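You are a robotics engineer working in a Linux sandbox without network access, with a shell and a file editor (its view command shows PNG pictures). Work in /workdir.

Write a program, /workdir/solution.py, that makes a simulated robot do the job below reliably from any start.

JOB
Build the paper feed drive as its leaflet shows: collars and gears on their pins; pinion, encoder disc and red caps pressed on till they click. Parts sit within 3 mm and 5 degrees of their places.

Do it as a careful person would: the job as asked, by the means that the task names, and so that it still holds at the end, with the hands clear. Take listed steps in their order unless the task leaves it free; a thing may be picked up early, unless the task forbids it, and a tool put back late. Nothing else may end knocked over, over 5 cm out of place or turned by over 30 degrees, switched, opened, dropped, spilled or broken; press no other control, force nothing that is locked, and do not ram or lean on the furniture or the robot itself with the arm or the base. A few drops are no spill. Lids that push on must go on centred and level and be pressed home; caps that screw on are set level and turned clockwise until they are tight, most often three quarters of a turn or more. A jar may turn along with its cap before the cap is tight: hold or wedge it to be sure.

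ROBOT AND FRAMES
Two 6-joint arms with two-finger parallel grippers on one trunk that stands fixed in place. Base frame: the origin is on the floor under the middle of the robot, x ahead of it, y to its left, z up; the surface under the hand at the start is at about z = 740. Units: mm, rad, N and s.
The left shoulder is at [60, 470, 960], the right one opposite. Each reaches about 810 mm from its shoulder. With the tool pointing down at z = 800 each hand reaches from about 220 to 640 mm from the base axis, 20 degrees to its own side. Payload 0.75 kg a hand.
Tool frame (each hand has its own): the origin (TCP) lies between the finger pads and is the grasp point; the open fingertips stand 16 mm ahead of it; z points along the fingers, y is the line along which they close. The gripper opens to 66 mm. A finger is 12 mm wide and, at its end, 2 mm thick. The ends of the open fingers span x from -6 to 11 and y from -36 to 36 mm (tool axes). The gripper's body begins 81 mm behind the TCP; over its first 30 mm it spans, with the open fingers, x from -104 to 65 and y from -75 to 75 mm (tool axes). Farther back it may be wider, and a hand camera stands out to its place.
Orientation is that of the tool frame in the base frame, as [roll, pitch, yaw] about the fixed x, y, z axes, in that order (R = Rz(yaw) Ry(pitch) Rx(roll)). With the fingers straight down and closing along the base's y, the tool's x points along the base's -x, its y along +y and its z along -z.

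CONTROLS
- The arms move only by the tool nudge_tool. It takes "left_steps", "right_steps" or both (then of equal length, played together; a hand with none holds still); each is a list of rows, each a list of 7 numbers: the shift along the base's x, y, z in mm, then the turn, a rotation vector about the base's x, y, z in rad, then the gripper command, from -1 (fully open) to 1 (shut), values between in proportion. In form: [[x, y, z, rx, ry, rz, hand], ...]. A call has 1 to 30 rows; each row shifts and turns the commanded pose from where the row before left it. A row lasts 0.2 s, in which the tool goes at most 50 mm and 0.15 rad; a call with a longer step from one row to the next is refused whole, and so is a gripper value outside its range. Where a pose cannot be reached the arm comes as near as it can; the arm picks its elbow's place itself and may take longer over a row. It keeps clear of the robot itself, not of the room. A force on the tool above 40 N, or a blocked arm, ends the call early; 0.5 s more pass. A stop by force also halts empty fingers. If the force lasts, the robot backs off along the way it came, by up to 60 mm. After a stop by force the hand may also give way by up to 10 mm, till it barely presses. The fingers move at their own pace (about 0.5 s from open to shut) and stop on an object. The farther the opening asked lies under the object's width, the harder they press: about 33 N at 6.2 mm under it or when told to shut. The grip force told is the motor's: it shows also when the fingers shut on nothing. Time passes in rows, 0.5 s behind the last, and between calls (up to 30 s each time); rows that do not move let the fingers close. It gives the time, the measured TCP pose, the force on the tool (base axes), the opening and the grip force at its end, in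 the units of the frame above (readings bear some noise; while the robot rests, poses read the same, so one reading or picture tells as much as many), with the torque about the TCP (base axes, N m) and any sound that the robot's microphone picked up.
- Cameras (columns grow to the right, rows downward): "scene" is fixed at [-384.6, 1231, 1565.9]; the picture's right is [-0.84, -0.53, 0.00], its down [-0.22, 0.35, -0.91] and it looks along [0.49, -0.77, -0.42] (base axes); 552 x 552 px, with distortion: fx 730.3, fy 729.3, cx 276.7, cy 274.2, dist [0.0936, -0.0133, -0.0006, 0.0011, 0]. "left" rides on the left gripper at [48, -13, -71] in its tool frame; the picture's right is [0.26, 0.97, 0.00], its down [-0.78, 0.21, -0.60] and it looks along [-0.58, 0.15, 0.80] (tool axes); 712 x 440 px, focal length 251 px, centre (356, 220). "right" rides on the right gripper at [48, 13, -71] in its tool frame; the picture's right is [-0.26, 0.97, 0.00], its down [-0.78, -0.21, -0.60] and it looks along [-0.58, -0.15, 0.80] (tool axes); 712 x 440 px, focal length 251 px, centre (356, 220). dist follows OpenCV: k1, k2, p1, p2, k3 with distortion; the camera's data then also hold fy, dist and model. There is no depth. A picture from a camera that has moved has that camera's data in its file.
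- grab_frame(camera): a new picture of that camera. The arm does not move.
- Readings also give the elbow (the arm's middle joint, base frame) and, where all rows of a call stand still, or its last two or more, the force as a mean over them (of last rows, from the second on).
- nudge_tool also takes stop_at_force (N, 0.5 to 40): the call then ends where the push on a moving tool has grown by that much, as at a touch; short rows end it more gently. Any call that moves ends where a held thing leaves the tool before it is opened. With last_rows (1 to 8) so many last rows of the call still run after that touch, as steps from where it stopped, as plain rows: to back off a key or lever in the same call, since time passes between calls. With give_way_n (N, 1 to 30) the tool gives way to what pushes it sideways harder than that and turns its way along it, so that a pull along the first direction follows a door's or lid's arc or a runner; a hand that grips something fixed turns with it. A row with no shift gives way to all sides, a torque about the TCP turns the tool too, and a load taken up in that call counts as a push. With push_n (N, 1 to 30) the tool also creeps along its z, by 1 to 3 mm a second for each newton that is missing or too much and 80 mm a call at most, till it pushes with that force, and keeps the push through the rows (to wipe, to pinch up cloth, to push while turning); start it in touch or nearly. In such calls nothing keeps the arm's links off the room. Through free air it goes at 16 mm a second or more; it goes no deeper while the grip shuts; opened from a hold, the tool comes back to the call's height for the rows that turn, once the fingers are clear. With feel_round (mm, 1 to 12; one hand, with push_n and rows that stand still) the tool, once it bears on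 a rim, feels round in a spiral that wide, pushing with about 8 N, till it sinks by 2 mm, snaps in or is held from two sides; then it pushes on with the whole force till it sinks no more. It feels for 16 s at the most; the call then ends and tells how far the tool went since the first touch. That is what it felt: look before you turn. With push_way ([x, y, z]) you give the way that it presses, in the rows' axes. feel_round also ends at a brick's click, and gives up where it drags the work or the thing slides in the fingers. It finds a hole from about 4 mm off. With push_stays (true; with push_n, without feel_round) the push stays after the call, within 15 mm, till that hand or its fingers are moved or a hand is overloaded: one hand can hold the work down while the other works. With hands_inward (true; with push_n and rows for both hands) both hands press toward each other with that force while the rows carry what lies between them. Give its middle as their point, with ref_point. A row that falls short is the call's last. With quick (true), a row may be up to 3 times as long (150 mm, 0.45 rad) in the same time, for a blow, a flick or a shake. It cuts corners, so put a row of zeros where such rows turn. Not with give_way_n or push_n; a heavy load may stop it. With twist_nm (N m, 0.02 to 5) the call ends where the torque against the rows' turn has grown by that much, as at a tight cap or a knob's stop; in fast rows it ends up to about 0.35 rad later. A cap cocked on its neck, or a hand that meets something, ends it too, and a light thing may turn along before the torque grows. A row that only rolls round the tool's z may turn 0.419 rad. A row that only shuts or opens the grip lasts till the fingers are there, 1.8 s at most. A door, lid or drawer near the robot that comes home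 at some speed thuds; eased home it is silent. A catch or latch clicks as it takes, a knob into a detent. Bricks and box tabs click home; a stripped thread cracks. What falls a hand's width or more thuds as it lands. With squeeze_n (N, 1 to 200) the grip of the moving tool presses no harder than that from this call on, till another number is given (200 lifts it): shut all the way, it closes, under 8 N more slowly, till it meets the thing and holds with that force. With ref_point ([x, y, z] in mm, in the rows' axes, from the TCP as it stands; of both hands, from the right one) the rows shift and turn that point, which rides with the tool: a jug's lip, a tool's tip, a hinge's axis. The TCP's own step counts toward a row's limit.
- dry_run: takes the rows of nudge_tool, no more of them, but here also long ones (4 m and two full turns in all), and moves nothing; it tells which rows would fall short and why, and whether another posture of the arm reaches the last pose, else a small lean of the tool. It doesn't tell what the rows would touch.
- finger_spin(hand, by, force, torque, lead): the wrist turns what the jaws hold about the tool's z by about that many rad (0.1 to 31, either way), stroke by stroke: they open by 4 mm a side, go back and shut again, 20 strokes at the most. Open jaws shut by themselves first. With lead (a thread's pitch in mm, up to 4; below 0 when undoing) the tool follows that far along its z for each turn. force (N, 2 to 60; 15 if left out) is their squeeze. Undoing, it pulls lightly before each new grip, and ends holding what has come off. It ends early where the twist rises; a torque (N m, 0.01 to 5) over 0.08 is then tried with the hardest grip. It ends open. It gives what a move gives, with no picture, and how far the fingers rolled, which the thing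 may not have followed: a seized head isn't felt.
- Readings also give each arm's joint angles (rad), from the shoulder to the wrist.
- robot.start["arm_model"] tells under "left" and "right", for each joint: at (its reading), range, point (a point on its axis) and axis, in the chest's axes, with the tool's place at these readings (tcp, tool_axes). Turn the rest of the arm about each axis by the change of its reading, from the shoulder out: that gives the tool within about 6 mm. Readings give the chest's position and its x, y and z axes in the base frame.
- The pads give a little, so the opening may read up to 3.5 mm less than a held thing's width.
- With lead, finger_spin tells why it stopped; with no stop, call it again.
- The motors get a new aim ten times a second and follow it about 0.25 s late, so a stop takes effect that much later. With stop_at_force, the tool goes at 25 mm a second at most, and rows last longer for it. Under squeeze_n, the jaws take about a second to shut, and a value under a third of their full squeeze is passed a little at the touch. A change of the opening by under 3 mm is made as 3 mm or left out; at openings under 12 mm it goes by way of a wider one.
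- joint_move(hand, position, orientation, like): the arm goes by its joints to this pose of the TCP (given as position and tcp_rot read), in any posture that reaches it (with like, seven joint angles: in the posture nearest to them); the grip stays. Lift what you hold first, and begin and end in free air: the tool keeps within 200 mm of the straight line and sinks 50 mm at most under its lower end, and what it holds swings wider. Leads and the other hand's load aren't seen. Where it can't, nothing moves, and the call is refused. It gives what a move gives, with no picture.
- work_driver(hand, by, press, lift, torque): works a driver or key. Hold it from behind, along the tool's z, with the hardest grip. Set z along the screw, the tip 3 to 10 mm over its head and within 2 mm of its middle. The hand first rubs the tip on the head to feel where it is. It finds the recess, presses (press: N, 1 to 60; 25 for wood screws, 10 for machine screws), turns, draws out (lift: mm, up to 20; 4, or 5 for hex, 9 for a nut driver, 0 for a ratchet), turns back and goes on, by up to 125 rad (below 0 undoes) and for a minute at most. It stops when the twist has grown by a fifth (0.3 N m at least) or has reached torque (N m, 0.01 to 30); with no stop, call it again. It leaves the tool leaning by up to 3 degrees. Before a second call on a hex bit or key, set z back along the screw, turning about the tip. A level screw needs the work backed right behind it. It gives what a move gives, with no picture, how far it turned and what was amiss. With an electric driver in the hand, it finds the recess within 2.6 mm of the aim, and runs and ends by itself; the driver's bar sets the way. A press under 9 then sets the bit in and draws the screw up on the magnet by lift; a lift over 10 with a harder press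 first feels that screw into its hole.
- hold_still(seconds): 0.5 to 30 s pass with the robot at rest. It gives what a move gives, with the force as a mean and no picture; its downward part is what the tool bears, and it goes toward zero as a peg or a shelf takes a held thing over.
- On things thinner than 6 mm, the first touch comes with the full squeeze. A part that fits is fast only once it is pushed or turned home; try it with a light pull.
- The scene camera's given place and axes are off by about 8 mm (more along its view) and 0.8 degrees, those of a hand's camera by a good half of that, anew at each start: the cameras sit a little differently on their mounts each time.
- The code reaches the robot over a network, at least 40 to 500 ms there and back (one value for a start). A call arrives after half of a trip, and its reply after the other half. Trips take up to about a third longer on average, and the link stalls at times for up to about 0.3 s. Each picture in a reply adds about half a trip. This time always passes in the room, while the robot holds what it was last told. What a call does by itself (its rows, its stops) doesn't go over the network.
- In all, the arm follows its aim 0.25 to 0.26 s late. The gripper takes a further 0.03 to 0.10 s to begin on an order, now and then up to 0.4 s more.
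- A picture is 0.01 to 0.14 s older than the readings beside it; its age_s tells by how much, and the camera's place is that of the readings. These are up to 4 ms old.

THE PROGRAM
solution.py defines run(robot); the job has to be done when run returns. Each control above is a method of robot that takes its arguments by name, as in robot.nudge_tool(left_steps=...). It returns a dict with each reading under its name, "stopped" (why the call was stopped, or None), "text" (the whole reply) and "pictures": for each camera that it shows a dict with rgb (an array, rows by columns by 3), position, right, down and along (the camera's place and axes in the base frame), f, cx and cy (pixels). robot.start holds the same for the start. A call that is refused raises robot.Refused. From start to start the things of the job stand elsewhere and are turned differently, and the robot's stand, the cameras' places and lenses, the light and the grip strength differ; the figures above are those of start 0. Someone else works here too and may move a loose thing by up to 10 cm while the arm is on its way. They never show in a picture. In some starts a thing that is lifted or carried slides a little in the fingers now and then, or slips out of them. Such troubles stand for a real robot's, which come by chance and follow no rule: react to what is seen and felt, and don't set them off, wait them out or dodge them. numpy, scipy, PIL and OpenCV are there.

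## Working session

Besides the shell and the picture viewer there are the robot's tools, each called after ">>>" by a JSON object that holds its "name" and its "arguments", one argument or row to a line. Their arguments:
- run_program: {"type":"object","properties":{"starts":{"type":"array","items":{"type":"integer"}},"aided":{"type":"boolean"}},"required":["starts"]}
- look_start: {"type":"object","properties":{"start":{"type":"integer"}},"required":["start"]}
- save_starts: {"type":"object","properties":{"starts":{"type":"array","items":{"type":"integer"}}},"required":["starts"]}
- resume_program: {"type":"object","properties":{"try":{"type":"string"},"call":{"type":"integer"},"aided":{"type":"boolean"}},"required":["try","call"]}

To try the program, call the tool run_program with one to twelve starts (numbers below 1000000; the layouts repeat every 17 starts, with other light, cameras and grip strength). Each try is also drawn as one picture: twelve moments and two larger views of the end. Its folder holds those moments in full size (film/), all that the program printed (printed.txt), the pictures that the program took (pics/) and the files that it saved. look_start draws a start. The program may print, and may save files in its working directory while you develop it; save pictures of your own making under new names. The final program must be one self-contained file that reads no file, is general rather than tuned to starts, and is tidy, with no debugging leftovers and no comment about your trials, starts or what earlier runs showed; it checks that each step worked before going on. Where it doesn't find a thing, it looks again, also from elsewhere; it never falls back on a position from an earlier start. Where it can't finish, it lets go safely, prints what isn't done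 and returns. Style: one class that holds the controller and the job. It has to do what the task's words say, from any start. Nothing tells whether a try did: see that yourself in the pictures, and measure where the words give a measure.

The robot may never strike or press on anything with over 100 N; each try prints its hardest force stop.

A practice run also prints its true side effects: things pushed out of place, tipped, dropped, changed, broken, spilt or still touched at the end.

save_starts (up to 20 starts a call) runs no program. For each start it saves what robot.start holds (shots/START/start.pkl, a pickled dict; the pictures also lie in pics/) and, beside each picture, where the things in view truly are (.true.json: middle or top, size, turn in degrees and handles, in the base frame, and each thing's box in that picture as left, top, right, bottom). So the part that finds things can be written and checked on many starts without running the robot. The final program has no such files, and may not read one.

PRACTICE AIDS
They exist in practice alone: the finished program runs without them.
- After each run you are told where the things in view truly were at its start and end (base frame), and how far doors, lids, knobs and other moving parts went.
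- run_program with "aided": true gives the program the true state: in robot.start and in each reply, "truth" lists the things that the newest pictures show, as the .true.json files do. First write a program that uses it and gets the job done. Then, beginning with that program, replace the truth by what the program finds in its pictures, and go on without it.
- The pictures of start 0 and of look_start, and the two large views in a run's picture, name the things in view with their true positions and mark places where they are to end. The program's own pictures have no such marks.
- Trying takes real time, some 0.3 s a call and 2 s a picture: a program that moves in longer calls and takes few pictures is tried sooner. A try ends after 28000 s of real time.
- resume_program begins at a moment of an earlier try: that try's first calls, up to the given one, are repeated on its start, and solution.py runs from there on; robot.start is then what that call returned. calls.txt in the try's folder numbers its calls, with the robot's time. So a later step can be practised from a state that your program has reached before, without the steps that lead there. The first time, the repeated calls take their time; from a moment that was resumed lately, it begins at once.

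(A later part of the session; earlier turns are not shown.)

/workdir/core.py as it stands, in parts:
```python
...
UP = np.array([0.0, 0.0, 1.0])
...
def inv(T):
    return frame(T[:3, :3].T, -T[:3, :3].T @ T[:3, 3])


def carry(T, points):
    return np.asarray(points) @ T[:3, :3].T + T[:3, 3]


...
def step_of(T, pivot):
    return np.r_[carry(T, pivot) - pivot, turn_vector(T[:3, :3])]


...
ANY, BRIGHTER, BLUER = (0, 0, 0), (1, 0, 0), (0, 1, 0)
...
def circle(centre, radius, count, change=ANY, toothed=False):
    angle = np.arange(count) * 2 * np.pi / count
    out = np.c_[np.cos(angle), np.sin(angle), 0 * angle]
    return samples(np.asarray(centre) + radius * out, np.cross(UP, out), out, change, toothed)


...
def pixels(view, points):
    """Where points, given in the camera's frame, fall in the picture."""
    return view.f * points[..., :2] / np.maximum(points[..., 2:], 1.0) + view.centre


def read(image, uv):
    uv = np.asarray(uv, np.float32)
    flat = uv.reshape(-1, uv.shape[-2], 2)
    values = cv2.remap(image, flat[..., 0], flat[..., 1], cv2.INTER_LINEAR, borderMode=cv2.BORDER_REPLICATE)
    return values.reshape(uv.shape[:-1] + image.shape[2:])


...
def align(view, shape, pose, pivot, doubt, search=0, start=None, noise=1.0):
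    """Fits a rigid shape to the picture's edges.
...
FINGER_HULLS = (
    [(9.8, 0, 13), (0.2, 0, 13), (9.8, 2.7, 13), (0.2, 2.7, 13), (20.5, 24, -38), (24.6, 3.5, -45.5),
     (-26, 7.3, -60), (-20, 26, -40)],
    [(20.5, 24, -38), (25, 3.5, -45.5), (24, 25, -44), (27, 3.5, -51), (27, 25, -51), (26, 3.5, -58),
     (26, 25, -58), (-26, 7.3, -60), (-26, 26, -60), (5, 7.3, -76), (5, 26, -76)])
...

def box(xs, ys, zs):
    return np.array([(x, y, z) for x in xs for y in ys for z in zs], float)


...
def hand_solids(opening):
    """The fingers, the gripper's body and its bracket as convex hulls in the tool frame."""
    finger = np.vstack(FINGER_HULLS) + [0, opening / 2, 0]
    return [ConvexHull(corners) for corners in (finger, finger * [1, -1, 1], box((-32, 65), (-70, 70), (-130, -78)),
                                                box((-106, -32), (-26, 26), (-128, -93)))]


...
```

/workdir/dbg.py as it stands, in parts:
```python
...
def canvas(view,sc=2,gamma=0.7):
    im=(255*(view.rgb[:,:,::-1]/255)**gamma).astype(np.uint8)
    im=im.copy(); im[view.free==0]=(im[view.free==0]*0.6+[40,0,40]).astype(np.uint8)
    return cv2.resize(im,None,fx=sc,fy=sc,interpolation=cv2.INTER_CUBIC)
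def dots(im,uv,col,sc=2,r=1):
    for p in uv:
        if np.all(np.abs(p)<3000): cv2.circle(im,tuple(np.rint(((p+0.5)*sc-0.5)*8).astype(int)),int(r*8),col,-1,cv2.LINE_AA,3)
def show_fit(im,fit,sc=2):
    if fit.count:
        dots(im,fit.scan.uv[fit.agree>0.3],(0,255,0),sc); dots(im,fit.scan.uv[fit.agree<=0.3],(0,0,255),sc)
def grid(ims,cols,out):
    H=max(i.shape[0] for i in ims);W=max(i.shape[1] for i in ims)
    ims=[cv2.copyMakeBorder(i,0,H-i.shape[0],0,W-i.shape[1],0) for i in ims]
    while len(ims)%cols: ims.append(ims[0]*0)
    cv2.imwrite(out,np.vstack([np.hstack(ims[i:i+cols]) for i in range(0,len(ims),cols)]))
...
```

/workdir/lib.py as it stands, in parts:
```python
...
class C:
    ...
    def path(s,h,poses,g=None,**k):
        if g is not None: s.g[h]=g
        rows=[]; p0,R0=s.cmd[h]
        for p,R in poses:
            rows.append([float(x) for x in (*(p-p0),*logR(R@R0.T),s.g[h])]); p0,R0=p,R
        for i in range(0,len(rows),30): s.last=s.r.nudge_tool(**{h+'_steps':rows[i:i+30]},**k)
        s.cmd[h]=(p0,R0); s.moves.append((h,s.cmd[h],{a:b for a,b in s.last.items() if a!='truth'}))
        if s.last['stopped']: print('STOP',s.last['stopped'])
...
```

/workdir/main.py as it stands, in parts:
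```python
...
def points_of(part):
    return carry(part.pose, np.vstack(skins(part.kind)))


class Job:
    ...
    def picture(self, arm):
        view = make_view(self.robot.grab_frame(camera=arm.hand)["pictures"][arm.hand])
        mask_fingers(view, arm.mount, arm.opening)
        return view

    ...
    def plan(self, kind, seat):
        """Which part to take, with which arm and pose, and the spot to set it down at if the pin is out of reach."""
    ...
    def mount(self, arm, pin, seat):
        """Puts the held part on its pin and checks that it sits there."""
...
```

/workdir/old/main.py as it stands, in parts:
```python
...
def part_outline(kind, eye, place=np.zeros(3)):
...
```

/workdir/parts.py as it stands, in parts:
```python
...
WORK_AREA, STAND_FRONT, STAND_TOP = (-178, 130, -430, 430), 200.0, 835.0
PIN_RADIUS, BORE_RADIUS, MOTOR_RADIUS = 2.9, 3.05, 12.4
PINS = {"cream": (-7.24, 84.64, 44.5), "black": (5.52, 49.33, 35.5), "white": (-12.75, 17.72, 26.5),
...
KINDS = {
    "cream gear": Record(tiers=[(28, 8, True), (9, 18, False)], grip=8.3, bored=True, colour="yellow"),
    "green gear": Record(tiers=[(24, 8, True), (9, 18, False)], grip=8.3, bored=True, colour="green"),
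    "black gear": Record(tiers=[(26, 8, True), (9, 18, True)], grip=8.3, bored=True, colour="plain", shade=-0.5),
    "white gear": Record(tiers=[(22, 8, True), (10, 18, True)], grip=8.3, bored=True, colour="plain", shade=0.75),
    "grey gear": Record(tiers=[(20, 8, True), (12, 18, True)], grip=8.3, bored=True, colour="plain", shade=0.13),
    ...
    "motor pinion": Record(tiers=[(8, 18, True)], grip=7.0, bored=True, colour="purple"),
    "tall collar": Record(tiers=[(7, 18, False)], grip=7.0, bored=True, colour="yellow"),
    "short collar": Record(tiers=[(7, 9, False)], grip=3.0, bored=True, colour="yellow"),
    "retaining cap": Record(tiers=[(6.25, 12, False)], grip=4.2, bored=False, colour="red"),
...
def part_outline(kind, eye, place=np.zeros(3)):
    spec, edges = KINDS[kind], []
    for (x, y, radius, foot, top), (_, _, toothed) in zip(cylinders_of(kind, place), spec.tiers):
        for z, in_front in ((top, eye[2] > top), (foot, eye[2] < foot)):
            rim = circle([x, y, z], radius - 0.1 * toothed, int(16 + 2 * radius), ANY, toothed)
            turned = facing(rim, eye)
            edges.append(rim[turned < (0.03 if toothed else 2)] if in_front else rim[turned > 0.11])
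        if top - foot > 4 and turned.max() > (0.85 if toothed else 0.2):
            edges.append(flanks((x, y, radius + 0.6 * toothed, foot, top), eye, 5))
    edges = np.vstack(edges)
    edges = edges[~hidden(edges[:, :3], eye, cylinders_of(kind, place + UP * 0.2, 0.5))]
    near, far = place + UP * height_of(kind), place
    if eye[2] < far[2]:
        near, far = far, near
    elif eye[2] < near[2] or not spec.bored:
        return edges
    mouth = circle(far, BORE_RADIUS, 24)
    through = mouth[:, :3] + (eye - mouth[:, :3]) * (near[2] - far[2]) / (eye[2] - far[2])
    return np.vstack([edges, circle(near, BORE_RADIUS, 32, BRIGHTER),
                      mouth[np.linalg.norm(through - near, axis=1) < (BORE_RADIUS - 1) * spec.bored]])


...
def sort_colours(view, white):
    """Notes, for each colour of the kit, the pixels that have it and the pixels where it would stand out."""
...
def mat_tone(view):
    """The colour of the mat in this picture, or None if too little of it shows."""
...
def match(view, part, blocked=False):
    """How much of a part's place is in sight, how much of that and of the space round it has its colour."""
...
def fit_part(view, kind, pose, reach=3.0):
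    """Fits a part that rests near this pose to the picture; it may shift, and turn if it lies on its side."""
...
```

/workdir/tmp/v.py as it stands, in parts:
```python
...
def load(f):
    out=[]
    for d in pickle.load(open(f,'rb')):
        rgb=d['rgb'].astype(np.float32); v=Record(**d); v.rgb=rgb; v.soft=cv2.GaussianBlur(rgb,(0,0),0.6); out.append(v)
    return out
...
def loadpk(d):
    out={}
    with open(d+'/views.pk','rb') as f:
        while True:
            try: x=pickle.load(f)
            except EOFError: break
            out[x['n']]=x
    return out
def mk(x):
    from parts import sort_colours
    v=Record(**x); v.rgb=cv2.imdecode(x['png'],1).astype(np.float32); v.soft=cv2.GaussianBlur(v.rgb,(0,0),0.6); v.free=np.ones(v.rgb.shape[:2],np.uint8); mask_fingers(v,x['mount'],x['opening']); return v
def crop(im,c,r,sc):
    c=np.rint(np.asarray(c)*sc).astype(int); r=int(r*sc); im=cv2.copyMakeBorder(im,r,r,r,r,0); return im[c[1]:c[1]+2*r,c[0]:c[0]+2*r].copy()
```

```bash
cd /workdir && grep -n "look#" runs/017_start0/out.txt | awk '{print $3,$4,$5,$2}' | awk '$3<0.55 || $2<150' | head -30; grep -v "miss" runs/017_start0/out.txt | sed -n '/t=189/,/t=232/p' | cut -c1-170; grep -v "miss" runs/017_start1/out.txt | sed -n '/t=505/,/t=556/p' | cut -c1-170;  sed -n '/t=82/,/t=146/p' runs/017_start2/out.txt| cut -c1-170
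```

```text
r 149 0.78 look#3
l 177 0.44 look#12
l 76 0.37 look#13
l 47 0.4 look#14
r 78 0.85 look#17
r 24 0.65 look#18
r 5 0.09 look#19
r 58 0.76 look#22
r 24 0.49 look#23
r 19 0.33 look#24
l 149 0.46 look#28
l 77 0.62 look#29
l 688 0.51 look#31
l 41 0.77 look#33
l 26 0.41 look#34
l 19 0.36 look#35
l 44 0.59 look#36
l 58 0.61 look#37
r 31 0.64 look#38
r 24 0.5 look#39
r 15 0.55 look#40
l 268 0.43 look#43
l 91 0.37 look#44
l 32 0.44 look#45
l 142 0.4 look#46
l 283 0.4 look#47
r 168 0.49 look#48
r 61 0.64 look#49
r 15 0.71 look#50
l 44 0.74 look#53
PLAN t=189 short collar [ 5.52 49.33  9.7 ] ('left', np.float64(0.5), array([-48.89, 167.41,   4.49]), np.float64(0.47), array([ 0.79,  0.68,  1.69, -0.68,  0.48, -1.84])
   look#27 l 306 0.55 [ 0.34  0.43 -0.3 ] [0.1  0.03 0.04]
   look#28 l 149 0.46 [ 0.33 -0.4   0.93] [-0.14 -0.06 -0.  ]
      moved [0.44 0.66 0.69] F [ 2.5 -1.5 -1.6] load 
   look#29 l 77 0.62 [-0.24  0.49 -0.56] [0.1  0.07 0.  ]
    held 12.3 0.92 [-0.32 -1.11  0.07] [0. 0.]  free 0.98 [-0.3  -1.    2.39] [0.02 0.57] at [ 2.14 -0.11 13.46]
  thread black [ 0.87  1.04  0.88 -0.43  0.91 -2.07] gap 3.1
   look#30 l 400 0.61 [-0.09 -1.03 -0.16] [-0.02  0.05 -0.05]
    held 12.3 0.52 [ 0.   -0.41  0.04] [0. 0.]  free 0.56 [ 0.09 -0.29  0.99] [0.01 0.5 ] at [ 2.16  0.31 13.42]
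      moved [ 0.96 -1.45  3.38] F [ 0.7 -1.3  1.3] load [ 5.95 48.38 44.11]
  threaded
      moved [ 7.11 -0.74 19.  ] F [-3.3  4.5 12.4] load [12.98 48.5  33.91]
      moved [ 7.94 -0.53 17.79] F [ 5.5 -6.9 11.1] load [13.84 48.61 32.72]
      moved [ 8.14 -0.42 17.49] F [-10.2  14.3   7.9] load [14.04 48.72 32.42]
      moved [ 0.49 -0.88 -1.91] F [ 5.5 -5.7 -3.1] load 
   look#31 l 688 0.51 [-0.23  0.14 -0.1 ] [0.03 0.05 0.05]
    new short collar [28.81 52.6  14.19] up True 0.89 0.61
    SEATED short collar None 0.25 88
PLAN t=232 short collar [  3.11 -58.74   9.7 ] ('right', np.float64(1.55), array([28.81, 52.6 , 14.19]), np.float64(0.63), array([ 0.86,  1.14,  0.76, -0.33,  0.66, -2.58
PLAN t=505 cream gear [-7.24 84.64 27.7 ] ('left', np.float64(0.17), array([ 25.06, 180.99,   8.99]), np.float64(0.47), array([ 0.61,  0.74,  1.54, -0.6 ,  0.57, -1.98]),
   look#73 l 136 0.69 [-1.14  0.39 -0.64] [ 0.11  0.17 -0.02]
   look#74 l 99 0.64 [-0.1   0.15 -0.11] [0.01 0.04 0.06]
TROUBLE the cream gear is no longer where it was
      moved [ 1.37 -0.52 -0.71] F [ 8.8 -6.5 -2.1] load 
   look#75 l 711 0.64 [ 1.13 -0.46  0.87] [-0.13 -0.16  0.02]
   look#76 l 825 0.6 [-0.14 -0.03 -0.42] [ 0.01  0.07 -0.05]
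    new cream gear [ 25.6  180.5    8.99] up True 0.75 0
PLAN t=525 cream gear [-7.24 84.64 27.7 ] ('left', np.float64(0.02), array([ 25.6 , 180.5 ,   8.99]), np.float64(0.47), array([ 0.61,  0.75,  1.54, -0.6 ,  0.57, -1.98]),
   look#77 l 144 0.68 [-0.65  0.14 -0.03] [ 0.05  0.1  -0.03]
   look#78 l 100 0.63 [-0.61  0.09 -0.66] [0.01 0.1  0.03]
      moved [ 0.24 -0.05 -0.31] F [ 2.4 -0.9 -2.2] load 
   look#79 l 91 0.52 [-0.4   0.04 -0.35] [ 0.04  0.07 -0.02]
    held 16.7 0.54 [ 0.55 -0.12 -0.06] [-0.01 -0.  ]  free 0.59 [0.28 0.11 0.04] [0.31 1.34] at [ 3.12  0.45 12.99]
  thread cream [ 0.76  0.73  1.44 -0.45  0.61 -2.28] gap 6.0
   look#80 l 686 0.61 [ 0.68 -0.32  0.72] [-0.16 -0.08  0.11]
    held 16.7 0.39 [-0.13  0.43 -0.15] [ 0.04 -0.05]  free 0.44 [-0.04  0.68  0.05] [-0.1   2.85] at [ 2.94  0.02 13.07]
      moved [-0.53 -0.4  -1.18] F [-3.2  3.8 -2.6] load [-8.48 84.73 48.49]
  threaded
      moved [ 0.04 -0.13 -1.05] F [ 1.3 -1.2 -3. ] load [-7.2  84.55 27.64]
      moved [ 0.04  0.11 -0.23] F [ 0.4  0.  -2.6] load 
   look#81 l 771 0.56 [ 0.06 -0.15  0.37] [-0.03 -0.05 -0.09]
    SEATED cream gear 0.2 0.58 138
PLAN t=556 retaining cap [-11.14 -34.03  28.7 ] ('left', np.float64(0.13), array([-138.58,  -39.86,    5.99]), np.float64(0.47), array([ 1.07,  0.8 ,  1.43, -0.5 ,  0.55,
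PLAN t=82 motor pinion [  0.07 -10.05   9.7 ] ('left', np.float64(0.63), array([-156.24,  -17.01,    8.99]), np.float64(0.47), array([ 1.04,  0.86,  1.28, -0.51,  0.79, -
      miss l 17 [-0.14 -0.96 -0.44] [0.38 1.21 0.36]
   look#14 l 50 0.83 [-0.87  0.08 -0.57] [0.02 0.09 0.  ]
      miss l 5 [-0.12 -1.07  0.36] [-4.98 -0.41 -0.07]
   look#15 l 39 0.8 [ 0.35 -0.11  0.2 ] [-0.02  0.01 -0.04]
      miss l 3 [-0.85  0.09 -1.07] [-0.45  5.96  3.96]
      moved [ 0.04 -0.2  -0.12] F [-2.9  4.6 -0.7] load 
   look#16 l 36 0.65 [ 0.08 -0.01  0.05] [-0.01  0.02  0.02]
    held 14.1 0.69 [-0.56 -0.44  0.01] [-0. -0.]  free 0.84 [-0.46 -0.29  0.59] [-0.12 -0.78] at [ 3.41  0.1  12.96]
  thread motor [0.68 1.13 0.7  0.18 0.84 2.82] gap 4.1
      miss l 55 [-0.62 -1.29  0.09] [-1.22 -0.37  1.26]
   look#17 l 237 0.65 [ 1.65 -2.86  2.6 ] [-0.25 -0.2   0.2 ]
    held 14.1 0.76 [ 0.36  0.15 -0.  ] [-0.06  0.02]  free 0.76 [0.29 0.16 0.23] [-0.34  0.42] at [ 3.74 -0.05 13.12]
      miss l 3 [-1.    0.42  1.44] [ 2.67  0.84 -5.15]
      miss l 2 [-0.1  -0.38  2.74] [-0.5  -1.61  1.86]
      miss l 2 [ 0.6  -0.58  0.94] [-0.5  -1.61  1.86]
      miss l 2 [-0.1  -1.18  0.04] [-3.94 -2.05 -3.08]
      moved [ 0.28 -0.19  0.84] F [ 8.8 -7.  -1.7] load [-0.23 -9.76 32.57]
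  threaded
      moved [ 0.26 -0.05  3.83] F [10.  -7.9  0.7] load [  0.35 -10.14  13.56]
   | STOP stopped in row 4 (left hand): the force on the tool passed its limit at 40 N (the readings are from after the stop); the commanded pose is now the measured one
   | EVENT stopped in row 4 (left hand): the force on the tool passed its limit at 40 N (the readings are from after the stop); the commanded pose is now the measured one
  PRESSED False [-3.54  4.6  -0.74]
      moved [ 5.17 -4.07 12.52] F [ 14.7 -11.   -2.1] load 
      miss l 10 [ -4.71   3.16 -12.29] [14.88 22.08 -4.94]
   look#18 l 397 0.61 [ 0.58  0.06 -0.01] [ 0.13 -0.1  -0.12]
    SEATED motor pinion 1.1 0.63 62
PLAN t=146 orange gear [-11.14 -34.03   9.7 ] ('right', np.float64(0.29), array([-107.98, -295.64,    8.99]), np.float64(0.56), array([ 0.7 ,  0.57,  1.95, -1.04,  0.56, 
```

```bash
cd /workdir && grep -h "EVENT" runs/017_start[012]/out.txt | cut -c1-30,170-400 | sort | uniq -c; grep -c snap runs/017_start[012]/out.txt; python3 - <<'E'
import sys; sys.path.insert(0,'/workdir/tmp')
from v import *
from main import *
ims=[]
for st,ns in ((0,(14,15,29,30,31)),(2,(16,17,18))):
    D=loadpk(f'runs/017_start{st}')
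    for n in ns:
        v=mk(D[n]); im=canvas(v,4)
        if v.load:
            k,P=v.load; f=align(v,lambda e:part_outline(k,e),inv(v.mount)@P,UP*8,[1,1,.5,.01,.01,1e-4],search=10,noise=1.5); 
            c=pixels(v,carry(f.pose,UP*5)); ims.append(crop(im,c,45,4)); show_fit(im,f,4); ims.append(crop(im,c,45,4))
            for t in v.truth:
                if t['name']==k: print(st,n,t)
        else:
            c=pixels(v,carry(v.pose,v.fitted[-1][1][:3,3])); ims.append(crop(im,c,45,4))
grid(ims,4,'tmp/a.png')
E
```

```text
     22    | EVENT None ['heard: snap'
      1    | EVENT stopped in row 3 (le ['heard: snap, snap', 'stopped in row 3 (left hand): the force on the tool passed its limit at 40 N (the readings are from after the stop); the commanded pose is now the measured one']
      1    | EVENT stopped in row 4 (le ['stopped in row 4 (left hand): the force on the tool passed its limit at 40 N (the readings are from after the stop); the commanded pose is now the measured one']
runs/017_start0/out.txt:8
runs/017_start1/out.txt:8
runs/017_start2/out.txt:7
0 14 {'name': 'motor pinion', 'centre': [511.0, 240.0, 756.0], 'size': [15.0, 15.0, 18.0], 'yaw': 8.0, 'tilt': 0, 'foot_top_z': [747.0, 765.0]}
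0 15 {'name': 'motor pinion', 'centre': [527.0, -29.0, 810.0], 'size': [15.0, 15.0, 18.0], 'yaw': -64.0, 'tilt': 1, 'foot_top_z': [801.0, 820.0]}
0 29 {'name': 'short collar', 'centre': [475.0, 146.0, 751.0], 'size': [14.0, 13.0, 9.0], 'yaw': 31.0, 'tilt': 0, 'foot_top_z': [746.0, 755.0]}
0 29 {'name': 'short collar', 'centre': [407.0, 251.0, 750.0], 'size': [14.0, 13.0, 9.0], 'yaw': -25.0, 'tilt': 0, 'foot_top_z': [746.0, 755.0]}
0 30 {'name': 'short collar', 'centre': [529.0, 28.0, 811.0], 'size': [14.0, 13.0, 9.0], 'yaw': 34.0, 'tilt': 0, 'foot_top_z': [806.0, 815.0]}
0 30 {'name': 'short collar', 'centre': [407.0, 251.0, 750.0], 'size': [14.0, 13.0, 9.0], 'yaw': -25.0, 'tilt': 0, 'foot_top_z': [746.0, 755.0]}
2 16 {'name': 'motor pinion', 'centre': [419.0, 14.0, 755.0], 'size': [15.0, 15.0, 18.0], 'yaw': -164.0, 'tilt': 0, 'foot_top_z': [746.0, 764.0]}
2 17 {'name': 'motor pinion', 'centre': [577.0, 18.0, 806.0], 'size': [15.0, 15.0, 18.0], 'yaw': 147.0, 'tilt': 0, 'foot_top_z': [797.0, 815.0]}
```

View /workdir/tmp/a.png

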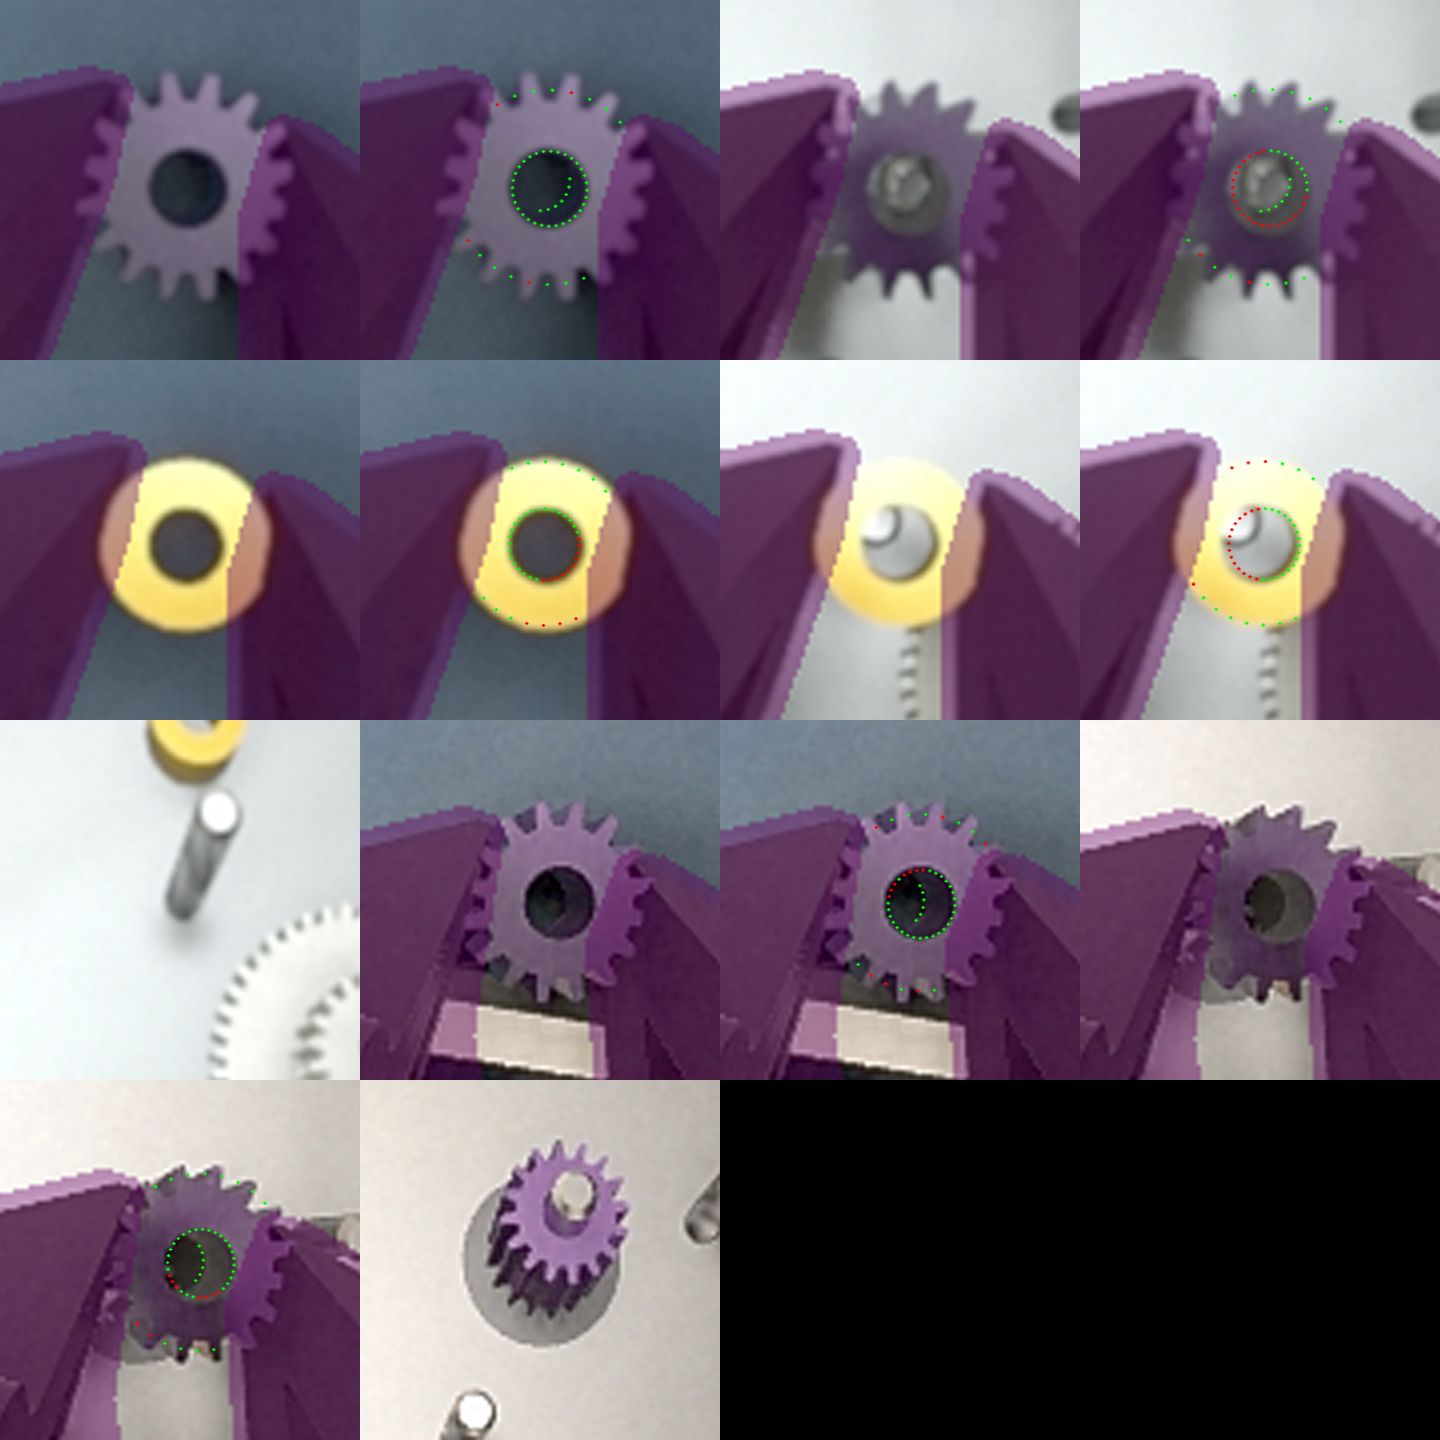

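```bash
cd /workdir
python3 - <<'E'
s=open('core.py').read()
s=s.replace('''def box(xs, ys, zs):''','''def behind_fingers(points, eye, opening):
    """Which points, given like the eye in the tool frame, the fingers hide from it."""
    blocked = np.zeros(len(points), bool)
    for finger in hand_solids(round(opening + 1.5))[:2]:
        planes = finger.equations
        start, rate = points @ planes[:, :3].T + planes[:, 3] - 0.4, (eye - points) @ planes[:, :3].T + 1e-9
        blocked |= (np.where(rate < 0, -start / rate, 0).max(axis=1, initial=0)
                    < np.where(rate > 0, -start / rate, 1).min(axis=1, initial=1))
    return blocked


def box(xs, ys, zs):''')
open('core.py','w').write(s)
s=open('parts.py').read()
s=s.replace("circle(near, BORE_RADIUS, 32, BRIGHTER)","circle(near, BORE_RADIUS, 32)")
s+='''

def fit_held(view, load, mount, opening, doubt):
    """Fits a part that sits between the fingers to the picture."""
    def shape(eye):
        edges = part_outline(load.kind, eye)
        return edges[~behind_fingers(carry(load.pose, edges[:, :3]), mount[:3, 3], opening)]
    whole = Record(**{**vars(view), "free": np.ones_like(view.free)})
    return align(whole, shape, inv(mount) @ load.pose, UP * (KINDS[load.kind].grip + 4), [*doubt, 1e-4], search=10, noise=1.5)
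'''
open('parts.py','w').write(s)
E
cat > tmp/held.py <<'E'
import sys; sys.path.insert(0,'/workdir/tmp')
from v import *
from main import *
import parts
from collections import defaultdict
if len(sys.argv)>1: parts.BORE_RADIUS=float(sys.argv[1])
S=defaultdict(list); ims=[]
for st in (0,1,2):
    D=loadpk(f'runs/017_start{st}'); ref=None
    for n,x in D.items():
        if not x['load']: ref=None; continue
        v=mk(x); k,P=v.load; h=UP*(KINDS[k].grip+4)
        first=ref is None
        if first: ref=P; cnt=0
        cnt+=1
        if cnt>2: continue
        L=Record(kind=k,pose=ref)
        f=fit_held(v,L,v.mount,v.opening,[2,2,.5,.003,.003]); g=fit_held(v,L,v.mount,v.opening,[2,2,3,.02,.12])
        d=step_of(inv(ref)@v.mount@f.pose,h); e=step_of(inv(ref)@v.mount@g.pose,h)
        if first: d0,e0=d,e; S[k,'abs'].append(np.r_[f.support,g.support,e[:2]-d[:2],e[2],np.degrees(e[3:5])])
        else: S[k,'dif'].append(np.r_[f.support,g.support,(d-d0)[:2],(e-e0)[:3],np.degrees((e-e0)[3:5])])
        if st==0 and not first and len(S[k,'dif'])==1: im=canvas(v,3); show_fit(im,f,3); ims.append(crop(im,pixels(v,carry(f.pose,UP*5)),60,3))
for (k,t),x in sorted(S.items(),key=lambda a:a[0][::-1]): x=np.array(x); print(f'{k:14s}',t,len(x),'mean',x.mean(0),'sd',x.std(0))
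grid(ims,4,'tmp/a.png')
E
python3 tmp/held.py 3.05 | grep abs; python3 tmp/held.py 3.2
```

```text
black gear     abs 5 mean [ 0.54  0.59  0.09 -0.08 -1.69 -0.07  1.99] sd [0.05 0.03 0.16 0.12 0.43 0.24 0.35]
cream gear     abs 3 mean [ 0.58  0.63 -0.    0.11 -0.23 -0.05  0.57] sd [0.04 0.03 0.13 0.1  0.31 0.09 0.76]
encoder disc   abs 3 mean [ 0.71  0.75  0.12 -0.17  0.19 -0.19  0.84] sd [0.11 0.05 0.14 0.17 1.08 0.35 0.48]
green gear     abs 3 mean [ 0.63  0.68 -0.03 -0.04 -0.32  0.12  0.82] sd [0.04 0.08 0.11 0.14 1.08 0.1  0.5 ]
grey gear      abs 3 mean [ 0.55  0.54 -0.06 -0.27 -1.95 -0.04  0.82] sd [0.03 0.09 0.14 0.19 0.87 0.09 1.42]
motor pinion   abs 3 mean [ 0.71  0.77 -0.08  0.09  0.17 -0.29  1.22] sd [0.09 0.06 0.31 0.11 0.9  0.22 2.44]
orange gear    abs 3 mean [ 0.55  0.62  0.35  0.09 -1.77  0.09  0.56] sd [0.03 0.03 0.23 0.04 0.96 0.07 0.48]
retaining cap  abs 18 mean [ 0.87  0.9   0.02  0.11  0.75 -0.01  0.13] sd [0.06 0.06 0.21 0.17 1.21 0.03 0.71]
short collar   abs 7 mean [ 0.77  0.93 -0.02  0.06  1.88  0.    0.3 ] sd [0.11 0.06 0.1  0.32 1.21 0.04 1.36]
tall collar    abs 8 mean [ 0.77  0.91 -0.04 -0.04  1.52 -0.05  0.46] sd [0.1  0.08 0.11 0.33 0.94 0.31 0.91]
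white gear     abs 3 mean [ 0.58  0.62  0.02  0.16 -1.84  0.11  0.78] sd [0.02 0.02 0.11 0.15 0.28 0.16 0.47]
black gear     abs 5 mean [ 0.57  0.71  0.01  0.05 -1.64 -0.16  1.3 ] sd [0.05 0.05 0.07 0.11 0.42 0.2  0.55]
cream gear     abs 3 mean [ 0.69  0.75 -0.04  0.04 -0.16 -0.07  0.91] sd [0.05 0.01 0.1  0.03 0.32 0.07 0.85]
encoder disc   abs 3 mean [ 0.71  0.75  0.12 -0.17  0.19 -0.19  0.84] sd [0.11 0.05 0.14 0.17 1.08 0.35 0.48]
green gear     abs 3 mean [ 0.7   0.77 -0.07 -0.04 -0.1   0.1   1.23] sd [0.07 0.02 0.08 0.13 0.98 0.08 0.28]
grey gear      abs 3 mean [ 0.61  0.7   0.01 -0.22 -1.83 -0.08  0.91] sd [0.07 0.02 0.16 0.15 0.74 0.1  0.58]
motor pinion   abs 3 mean [ 0.81  0.83  0.02 -0.02 -0.44 -0.19 -0.15] sd [0.02 0.06 0.03 0.04 0.47 0.13 0.18]
orange gear    abs 3 mean [ 0.66  0.68  0.04  0.07 -1.25  0.21 -0.42] sd [0.03 0.02 0.12 0.06 0.87 0.07 0.43]
retaining cap  abs 18 mean [ 0.87  0.9   0.02  0.11  0.75 -0.01  0.13] sd [0.06 0.06 0.21 0.17 1.21 0.03 0.71]
short collar   abs 7 mean [ 0.94  0.96 -0.03  0.02  1.73 -0.01  0.23] sd [0.04 0.04 0.11 0.21 0.79 0.04 0.67]
tall collar    abs 8 mean [ 0.94  0.96 -0.02 -0.03  1.48  0.03  0.27] sd [0.04 0.03 0.13 0.26 0.79 0.25 0.96]
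white gear     abs 3 mean [ 0.67  0.71  0.16  0.21 -2.05  0.16  0.81] sd [0.03 0.01 0.08 0.15 0.65 0.12 0.64]
black gear     dif 5 mean [ 0.54  0.63  0.12  0.1   0.19  0.11 -0.78  0.23  0.03] sd [0.03 0.03 0.13 0.04 0.16 0.09 0.25 0.39 0.53]
cream gear     dif 3 mean [ 0.57  0.61 -0.01  0.07 -0.06  0.1   0.17  0.12  0.28] sd [0.06 0.04 0.09 0.09 0.13 0.07 0.65 0.2  0.27]
encoder disc   dif 3 mean [ 0.42  0.51  0.01 -0.05 -0.19 -0.11 -0.76  0.16 -0.89] sd [0.07 0.04 0.13 0.15 0.21 0.38 0.63 0.2  0.91]
green gear     dif 3 mean [ 0.63  0.67 -0.03  0.07 -0.06 -0.1   1.11  0.07  0.8 ] sd [0.01 0.01 0.04 0.01 0.12 0.2  1.06 0.17 1.73]
grey gear      dif 3 mean [ 0.55  0.56 -0.08  0.08  0.03  0.23  0.13  0.22  1.45] sd [0.05 0.03 0.14 0.13 0.19 0.31 1.12 0.08 0.84]
motor pinion   dif 3 mean [ 0.73  0.77  0.02  0.09  0.04  0.07  0.64  0.11 -0.87] sd [0.13 0.05 0.13 0.17 0.22 0.13 0.81 0.15 1.17]
orange gear    dif 3 mean [ 0.63  0.68 -0.01  0.06  0.16  0.24 -0.48  0.12  0.17] sd [0.04 0.02 0.07 0.04 0.04 0.04 1.22 0.13 0.57]
retaining cap  dif 18 mean [ 0.83  0.87  0.08  0.04 -0.   -0.08  0.32  0.01 -0.09] sd [0.08 0.07 0.33 0.3  0.23 0.35 1.2  0.02 0.9 ]
short collar   dif 7 mean [ 0.86  0.9   0.01 -0.03  0.05 -0.03 -0.25 -0.01 -0.36] sd [0.05 0.07 0.08 0.08 0.06 0.1  0.42 0.06 0.84]
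tall collar    dif 8 mean [ 0.84  0.9  -0.03 -0.02  0.04  0.02 -0.03 -0.02 -0.15] sd [0.1  0.06 0.06 0.08 0.13 0.09 0.38 0.16 1.15]
white gear     dif 3 mean [ 0.47  0.47  0.   -0.03  0.01 -0.12  1.17  0.02 -1.1 ] sd [0.02 0.03 0.08 0.06 0.22 0.14 1.18 0.05 0.93]
```

View /workdir/tmp/a.png

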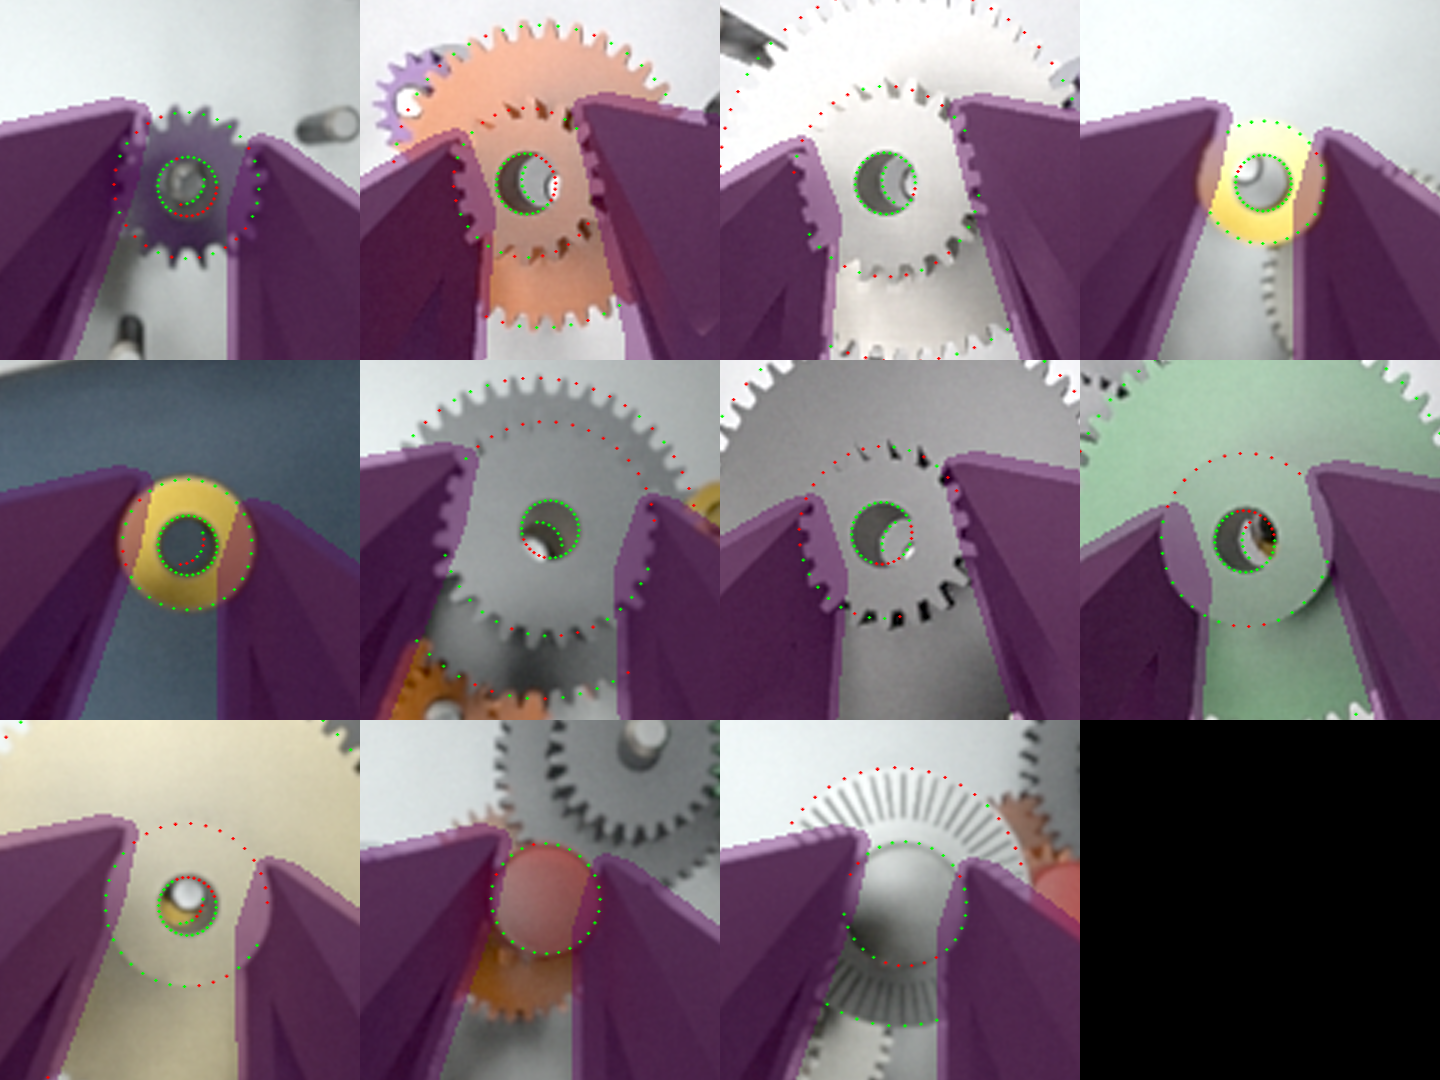

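```bash
cd /workdir && sed -i 's/PIN_RADIUS, BORE_RADIUS, MOTOR_RADIUS = 2.9, 3.05, 12.4/PIN_RADIUS, BORE_RADIUS, MOTOR_RADIUS = 2.9, 3.2, 12.4/; s/tiers=\[(7, 18, False)\]/tiers=[(7.1, 18, False)]/; s/tiers=\[(7, 9, False)\]/tiers=[(7.1, 9, False)]/' parts.py && cat > tmp/gone.py <<'E'
import sys,re; sys.path.insert(0,'/workdir/tmp')
from v import *
from main import *
ims=[]
for d in sys.argv[1:]:
    D=loadpk(d); n=0
    for l in open(d+'/out.txt'):
        m=re.search(r'look#(\d+)',l)
        if m: n=int(m.group(1))
        if l.startswith('PLAN'): plan=l
        if 'GONE' in l or 'no longer' in l:
            if 'GONE' in l: c=np.array(l.split('[')[1].split(']')[0].split(),float)
            else: c=np.array(plan.split('array([')[1].split(']')[0].split(','),float)
            v=mk(D[n]); m=mat_tone(v); sort_colours(v,v.white if m is None else m-[0,.36,0]); im=canvas(v,3)
            k,P,_=min(v.loose,key=lambda p:np.linalg.norm(p[1][:2,3]-c[:2])); p=Record(kind=k,pose=P)
            f=fit_part(v,k,P); print(d,n,l.strip()[:60],{a:round(float(b),2) for a,b in vars(match(v,p)).items()},round(f.score,2),round(f.fit.support,2),pixels(v,carry(v.pose,c)),carry(v.pose,c)[2].round())
            dots(im,pixels(v,carry(v.pose,points_of(p))),(0,255,255),3,0.6); ims.append(crop(im,pixels(v,carry(v.pose,c)).clip(0,[711,439]),55,3))
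grid(ims,4,'tmp/a.png')
E
python3 tmp/gone.py runs/017_start[012]
```

```text
runs/017_start0 32 GONE short collar [28.81 52.6  14.19] {'seen': 1.0, 'fill': 0.03, 'spill': 0.0, 'off_shade': 0.0} 0.25 0.46 [366.73 188.64] 128.0
runs/017_start0 32 TROUBLE the short collar is no longer where it was {'seen': 1.0, 'fill': 0.03, 'spill': 0.0, 'off_shade': 0.0} 0.25 0.46 [366.73 188.64] 128.0
runs/017_start0 34 GONE retaining cap [-76.29  62.29   5.99] {'seen': 0.88, 'fill': 0.13, 'spill': 0.0, 'off_shade': 0.0} 0.24 0.34 [674.27 345.24] 144.0
runs/017_start0 99 GONE retaining cap [  16.04 -201.34    6.  ] {'seen': 0.8, 'fill': 0.0, 'spill': 0.0, 'off_shade': 0.0} 0.01 0.02 [603.94  10.86] 135.0
runs/017_start1 4 GONE retaining cap [-86.15  93.5    5.99] {'seen': 0.67, 'fill': 0.07, 'spill': 0.0, 'off_shade': 0.0} 0.25 0.43 [  7.57 321.4 ] 263.0
runs/017_start1 57 GONE retaining cap [-77.31  46.14   5.99] {'seen': 0.67, 'fill': 0.05, 'spill': 0.04, 'off_shade': 0.0} 0.11 0.23 [ 34.63 359.45] 161.0
runs/017_start1 61 GONE black gear [-96.74 -63.71   9.  ] {'seen': 0.93, 'fill': 0.0, 'spill': 0.0, 'off_shade': 0.24} -0.09 0.05 [340.01 170.03] 128.0
runs/017_start1 61 TROUBLE the black gear is no longer where it was {'seen': 0.93, 'fill': 0.0, 'spill': 0.0, 'off_shade': 0.24} -0.09 0.05 [340.01 170.03] 128.0
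runs/017_start1 74 TROUBLE the cream gear is no longer where it was {'seen': 0.83, 'fill': 0.46, 'spill': 0.0, 'off_shade': 0.0} 0.51 0.56 [341.14 172.01] 102.0
runs/017_start1 93 GONE retaining cap [-144.02 -151.09    6.  ] {'seen': 0.75, 'fill': 0.23, 'spill': 0.0, 'off_shade': 0.0} 0.3 0.32 [697.2  315.16] 137.0
runs/017_start2 66 GONE retaining cap [-78.81 104.77   5.99] {'seen': 0.61, 'fill': 0.18, 'spill': 0.0, 'off_shade': 0.0} 0.21 0.25 [ 12.98 255.73] 132.0
```

View /workdir/tmp/a.png

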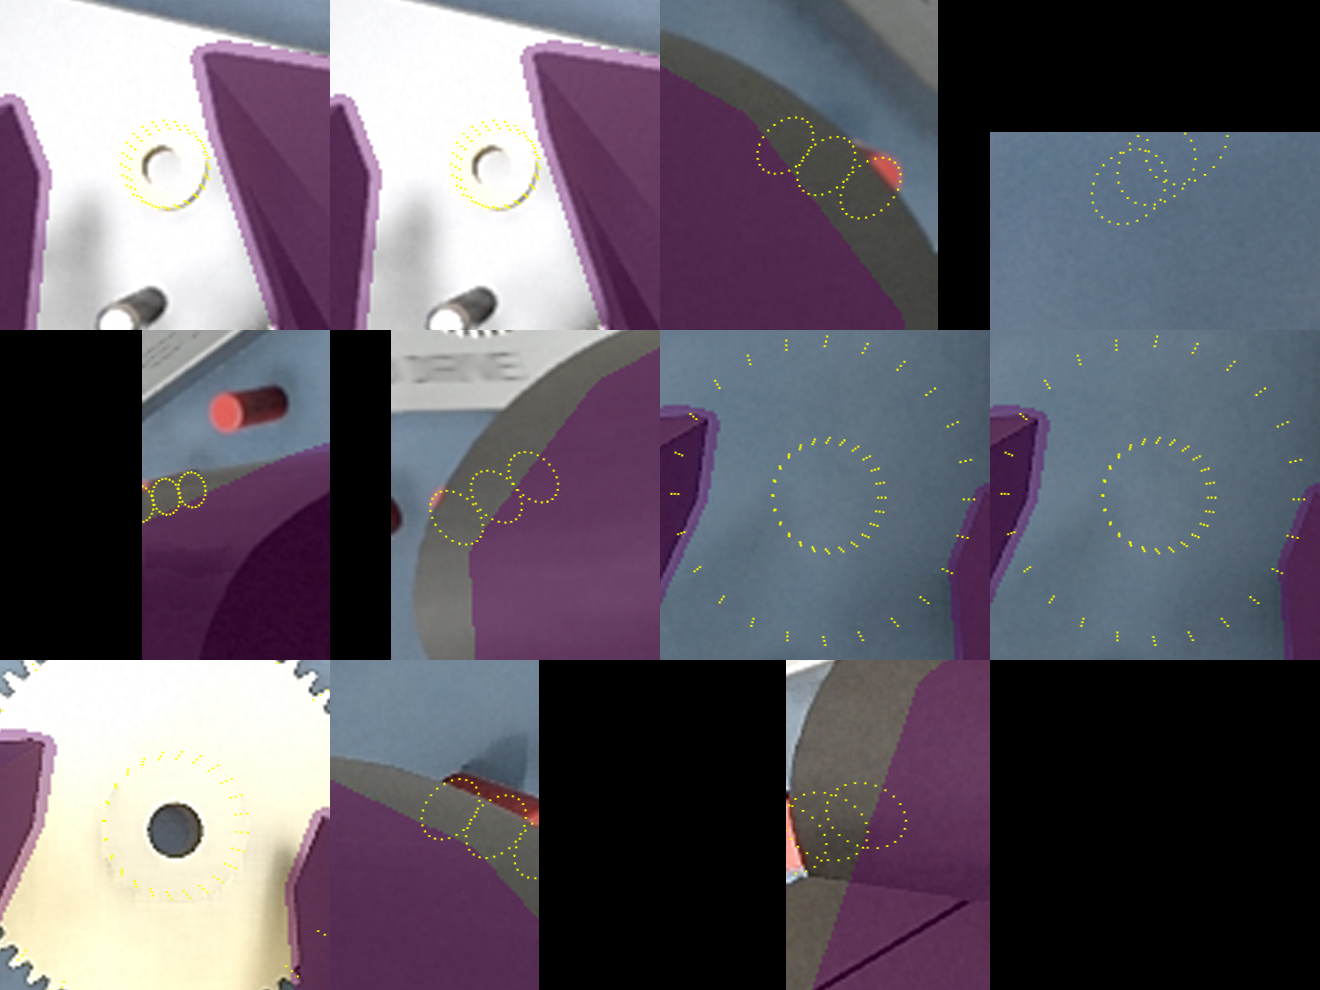

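```bash
cd /workdir && cat > tmp/fmask.py <<'E'
import sys; sys.path.insert(0,'/workdir/tmp')
from v import *
import core
core.FINGER_HULLS=(core.FINGER_HULLS[0],[(20.5, 24, -38), (25, 3.5, -45.5), (24, 25, -41), (27, 3.5, -51), (28, 26, -50), (26, 3.5, -58),
     (26, 28, -58), (-26, 7.3, -60), (-26, 30, -60), (5, 7.3, -76), (5, 34, -76),(19,30,-44),(20,35,-52),(15,38,-60)])
ims=[]
for st in (0,1):
    D=loadpk(f'runs/017_start{st}')
    for hand,op in (('left',12),('right',28),('left',66)):
        X=[x for x in D.values() if x['hand']==hand and abs(x['opening']-op)<1.2]
        v=mk(X[0]); v.rgb=np.mean([mk(x).rgb for x in X],0); ims.append(canvas(v,1))
grid(ims,2,'tmp/a.png')
E
python3 tmp/fmask.py
```

```text
(no output)
```

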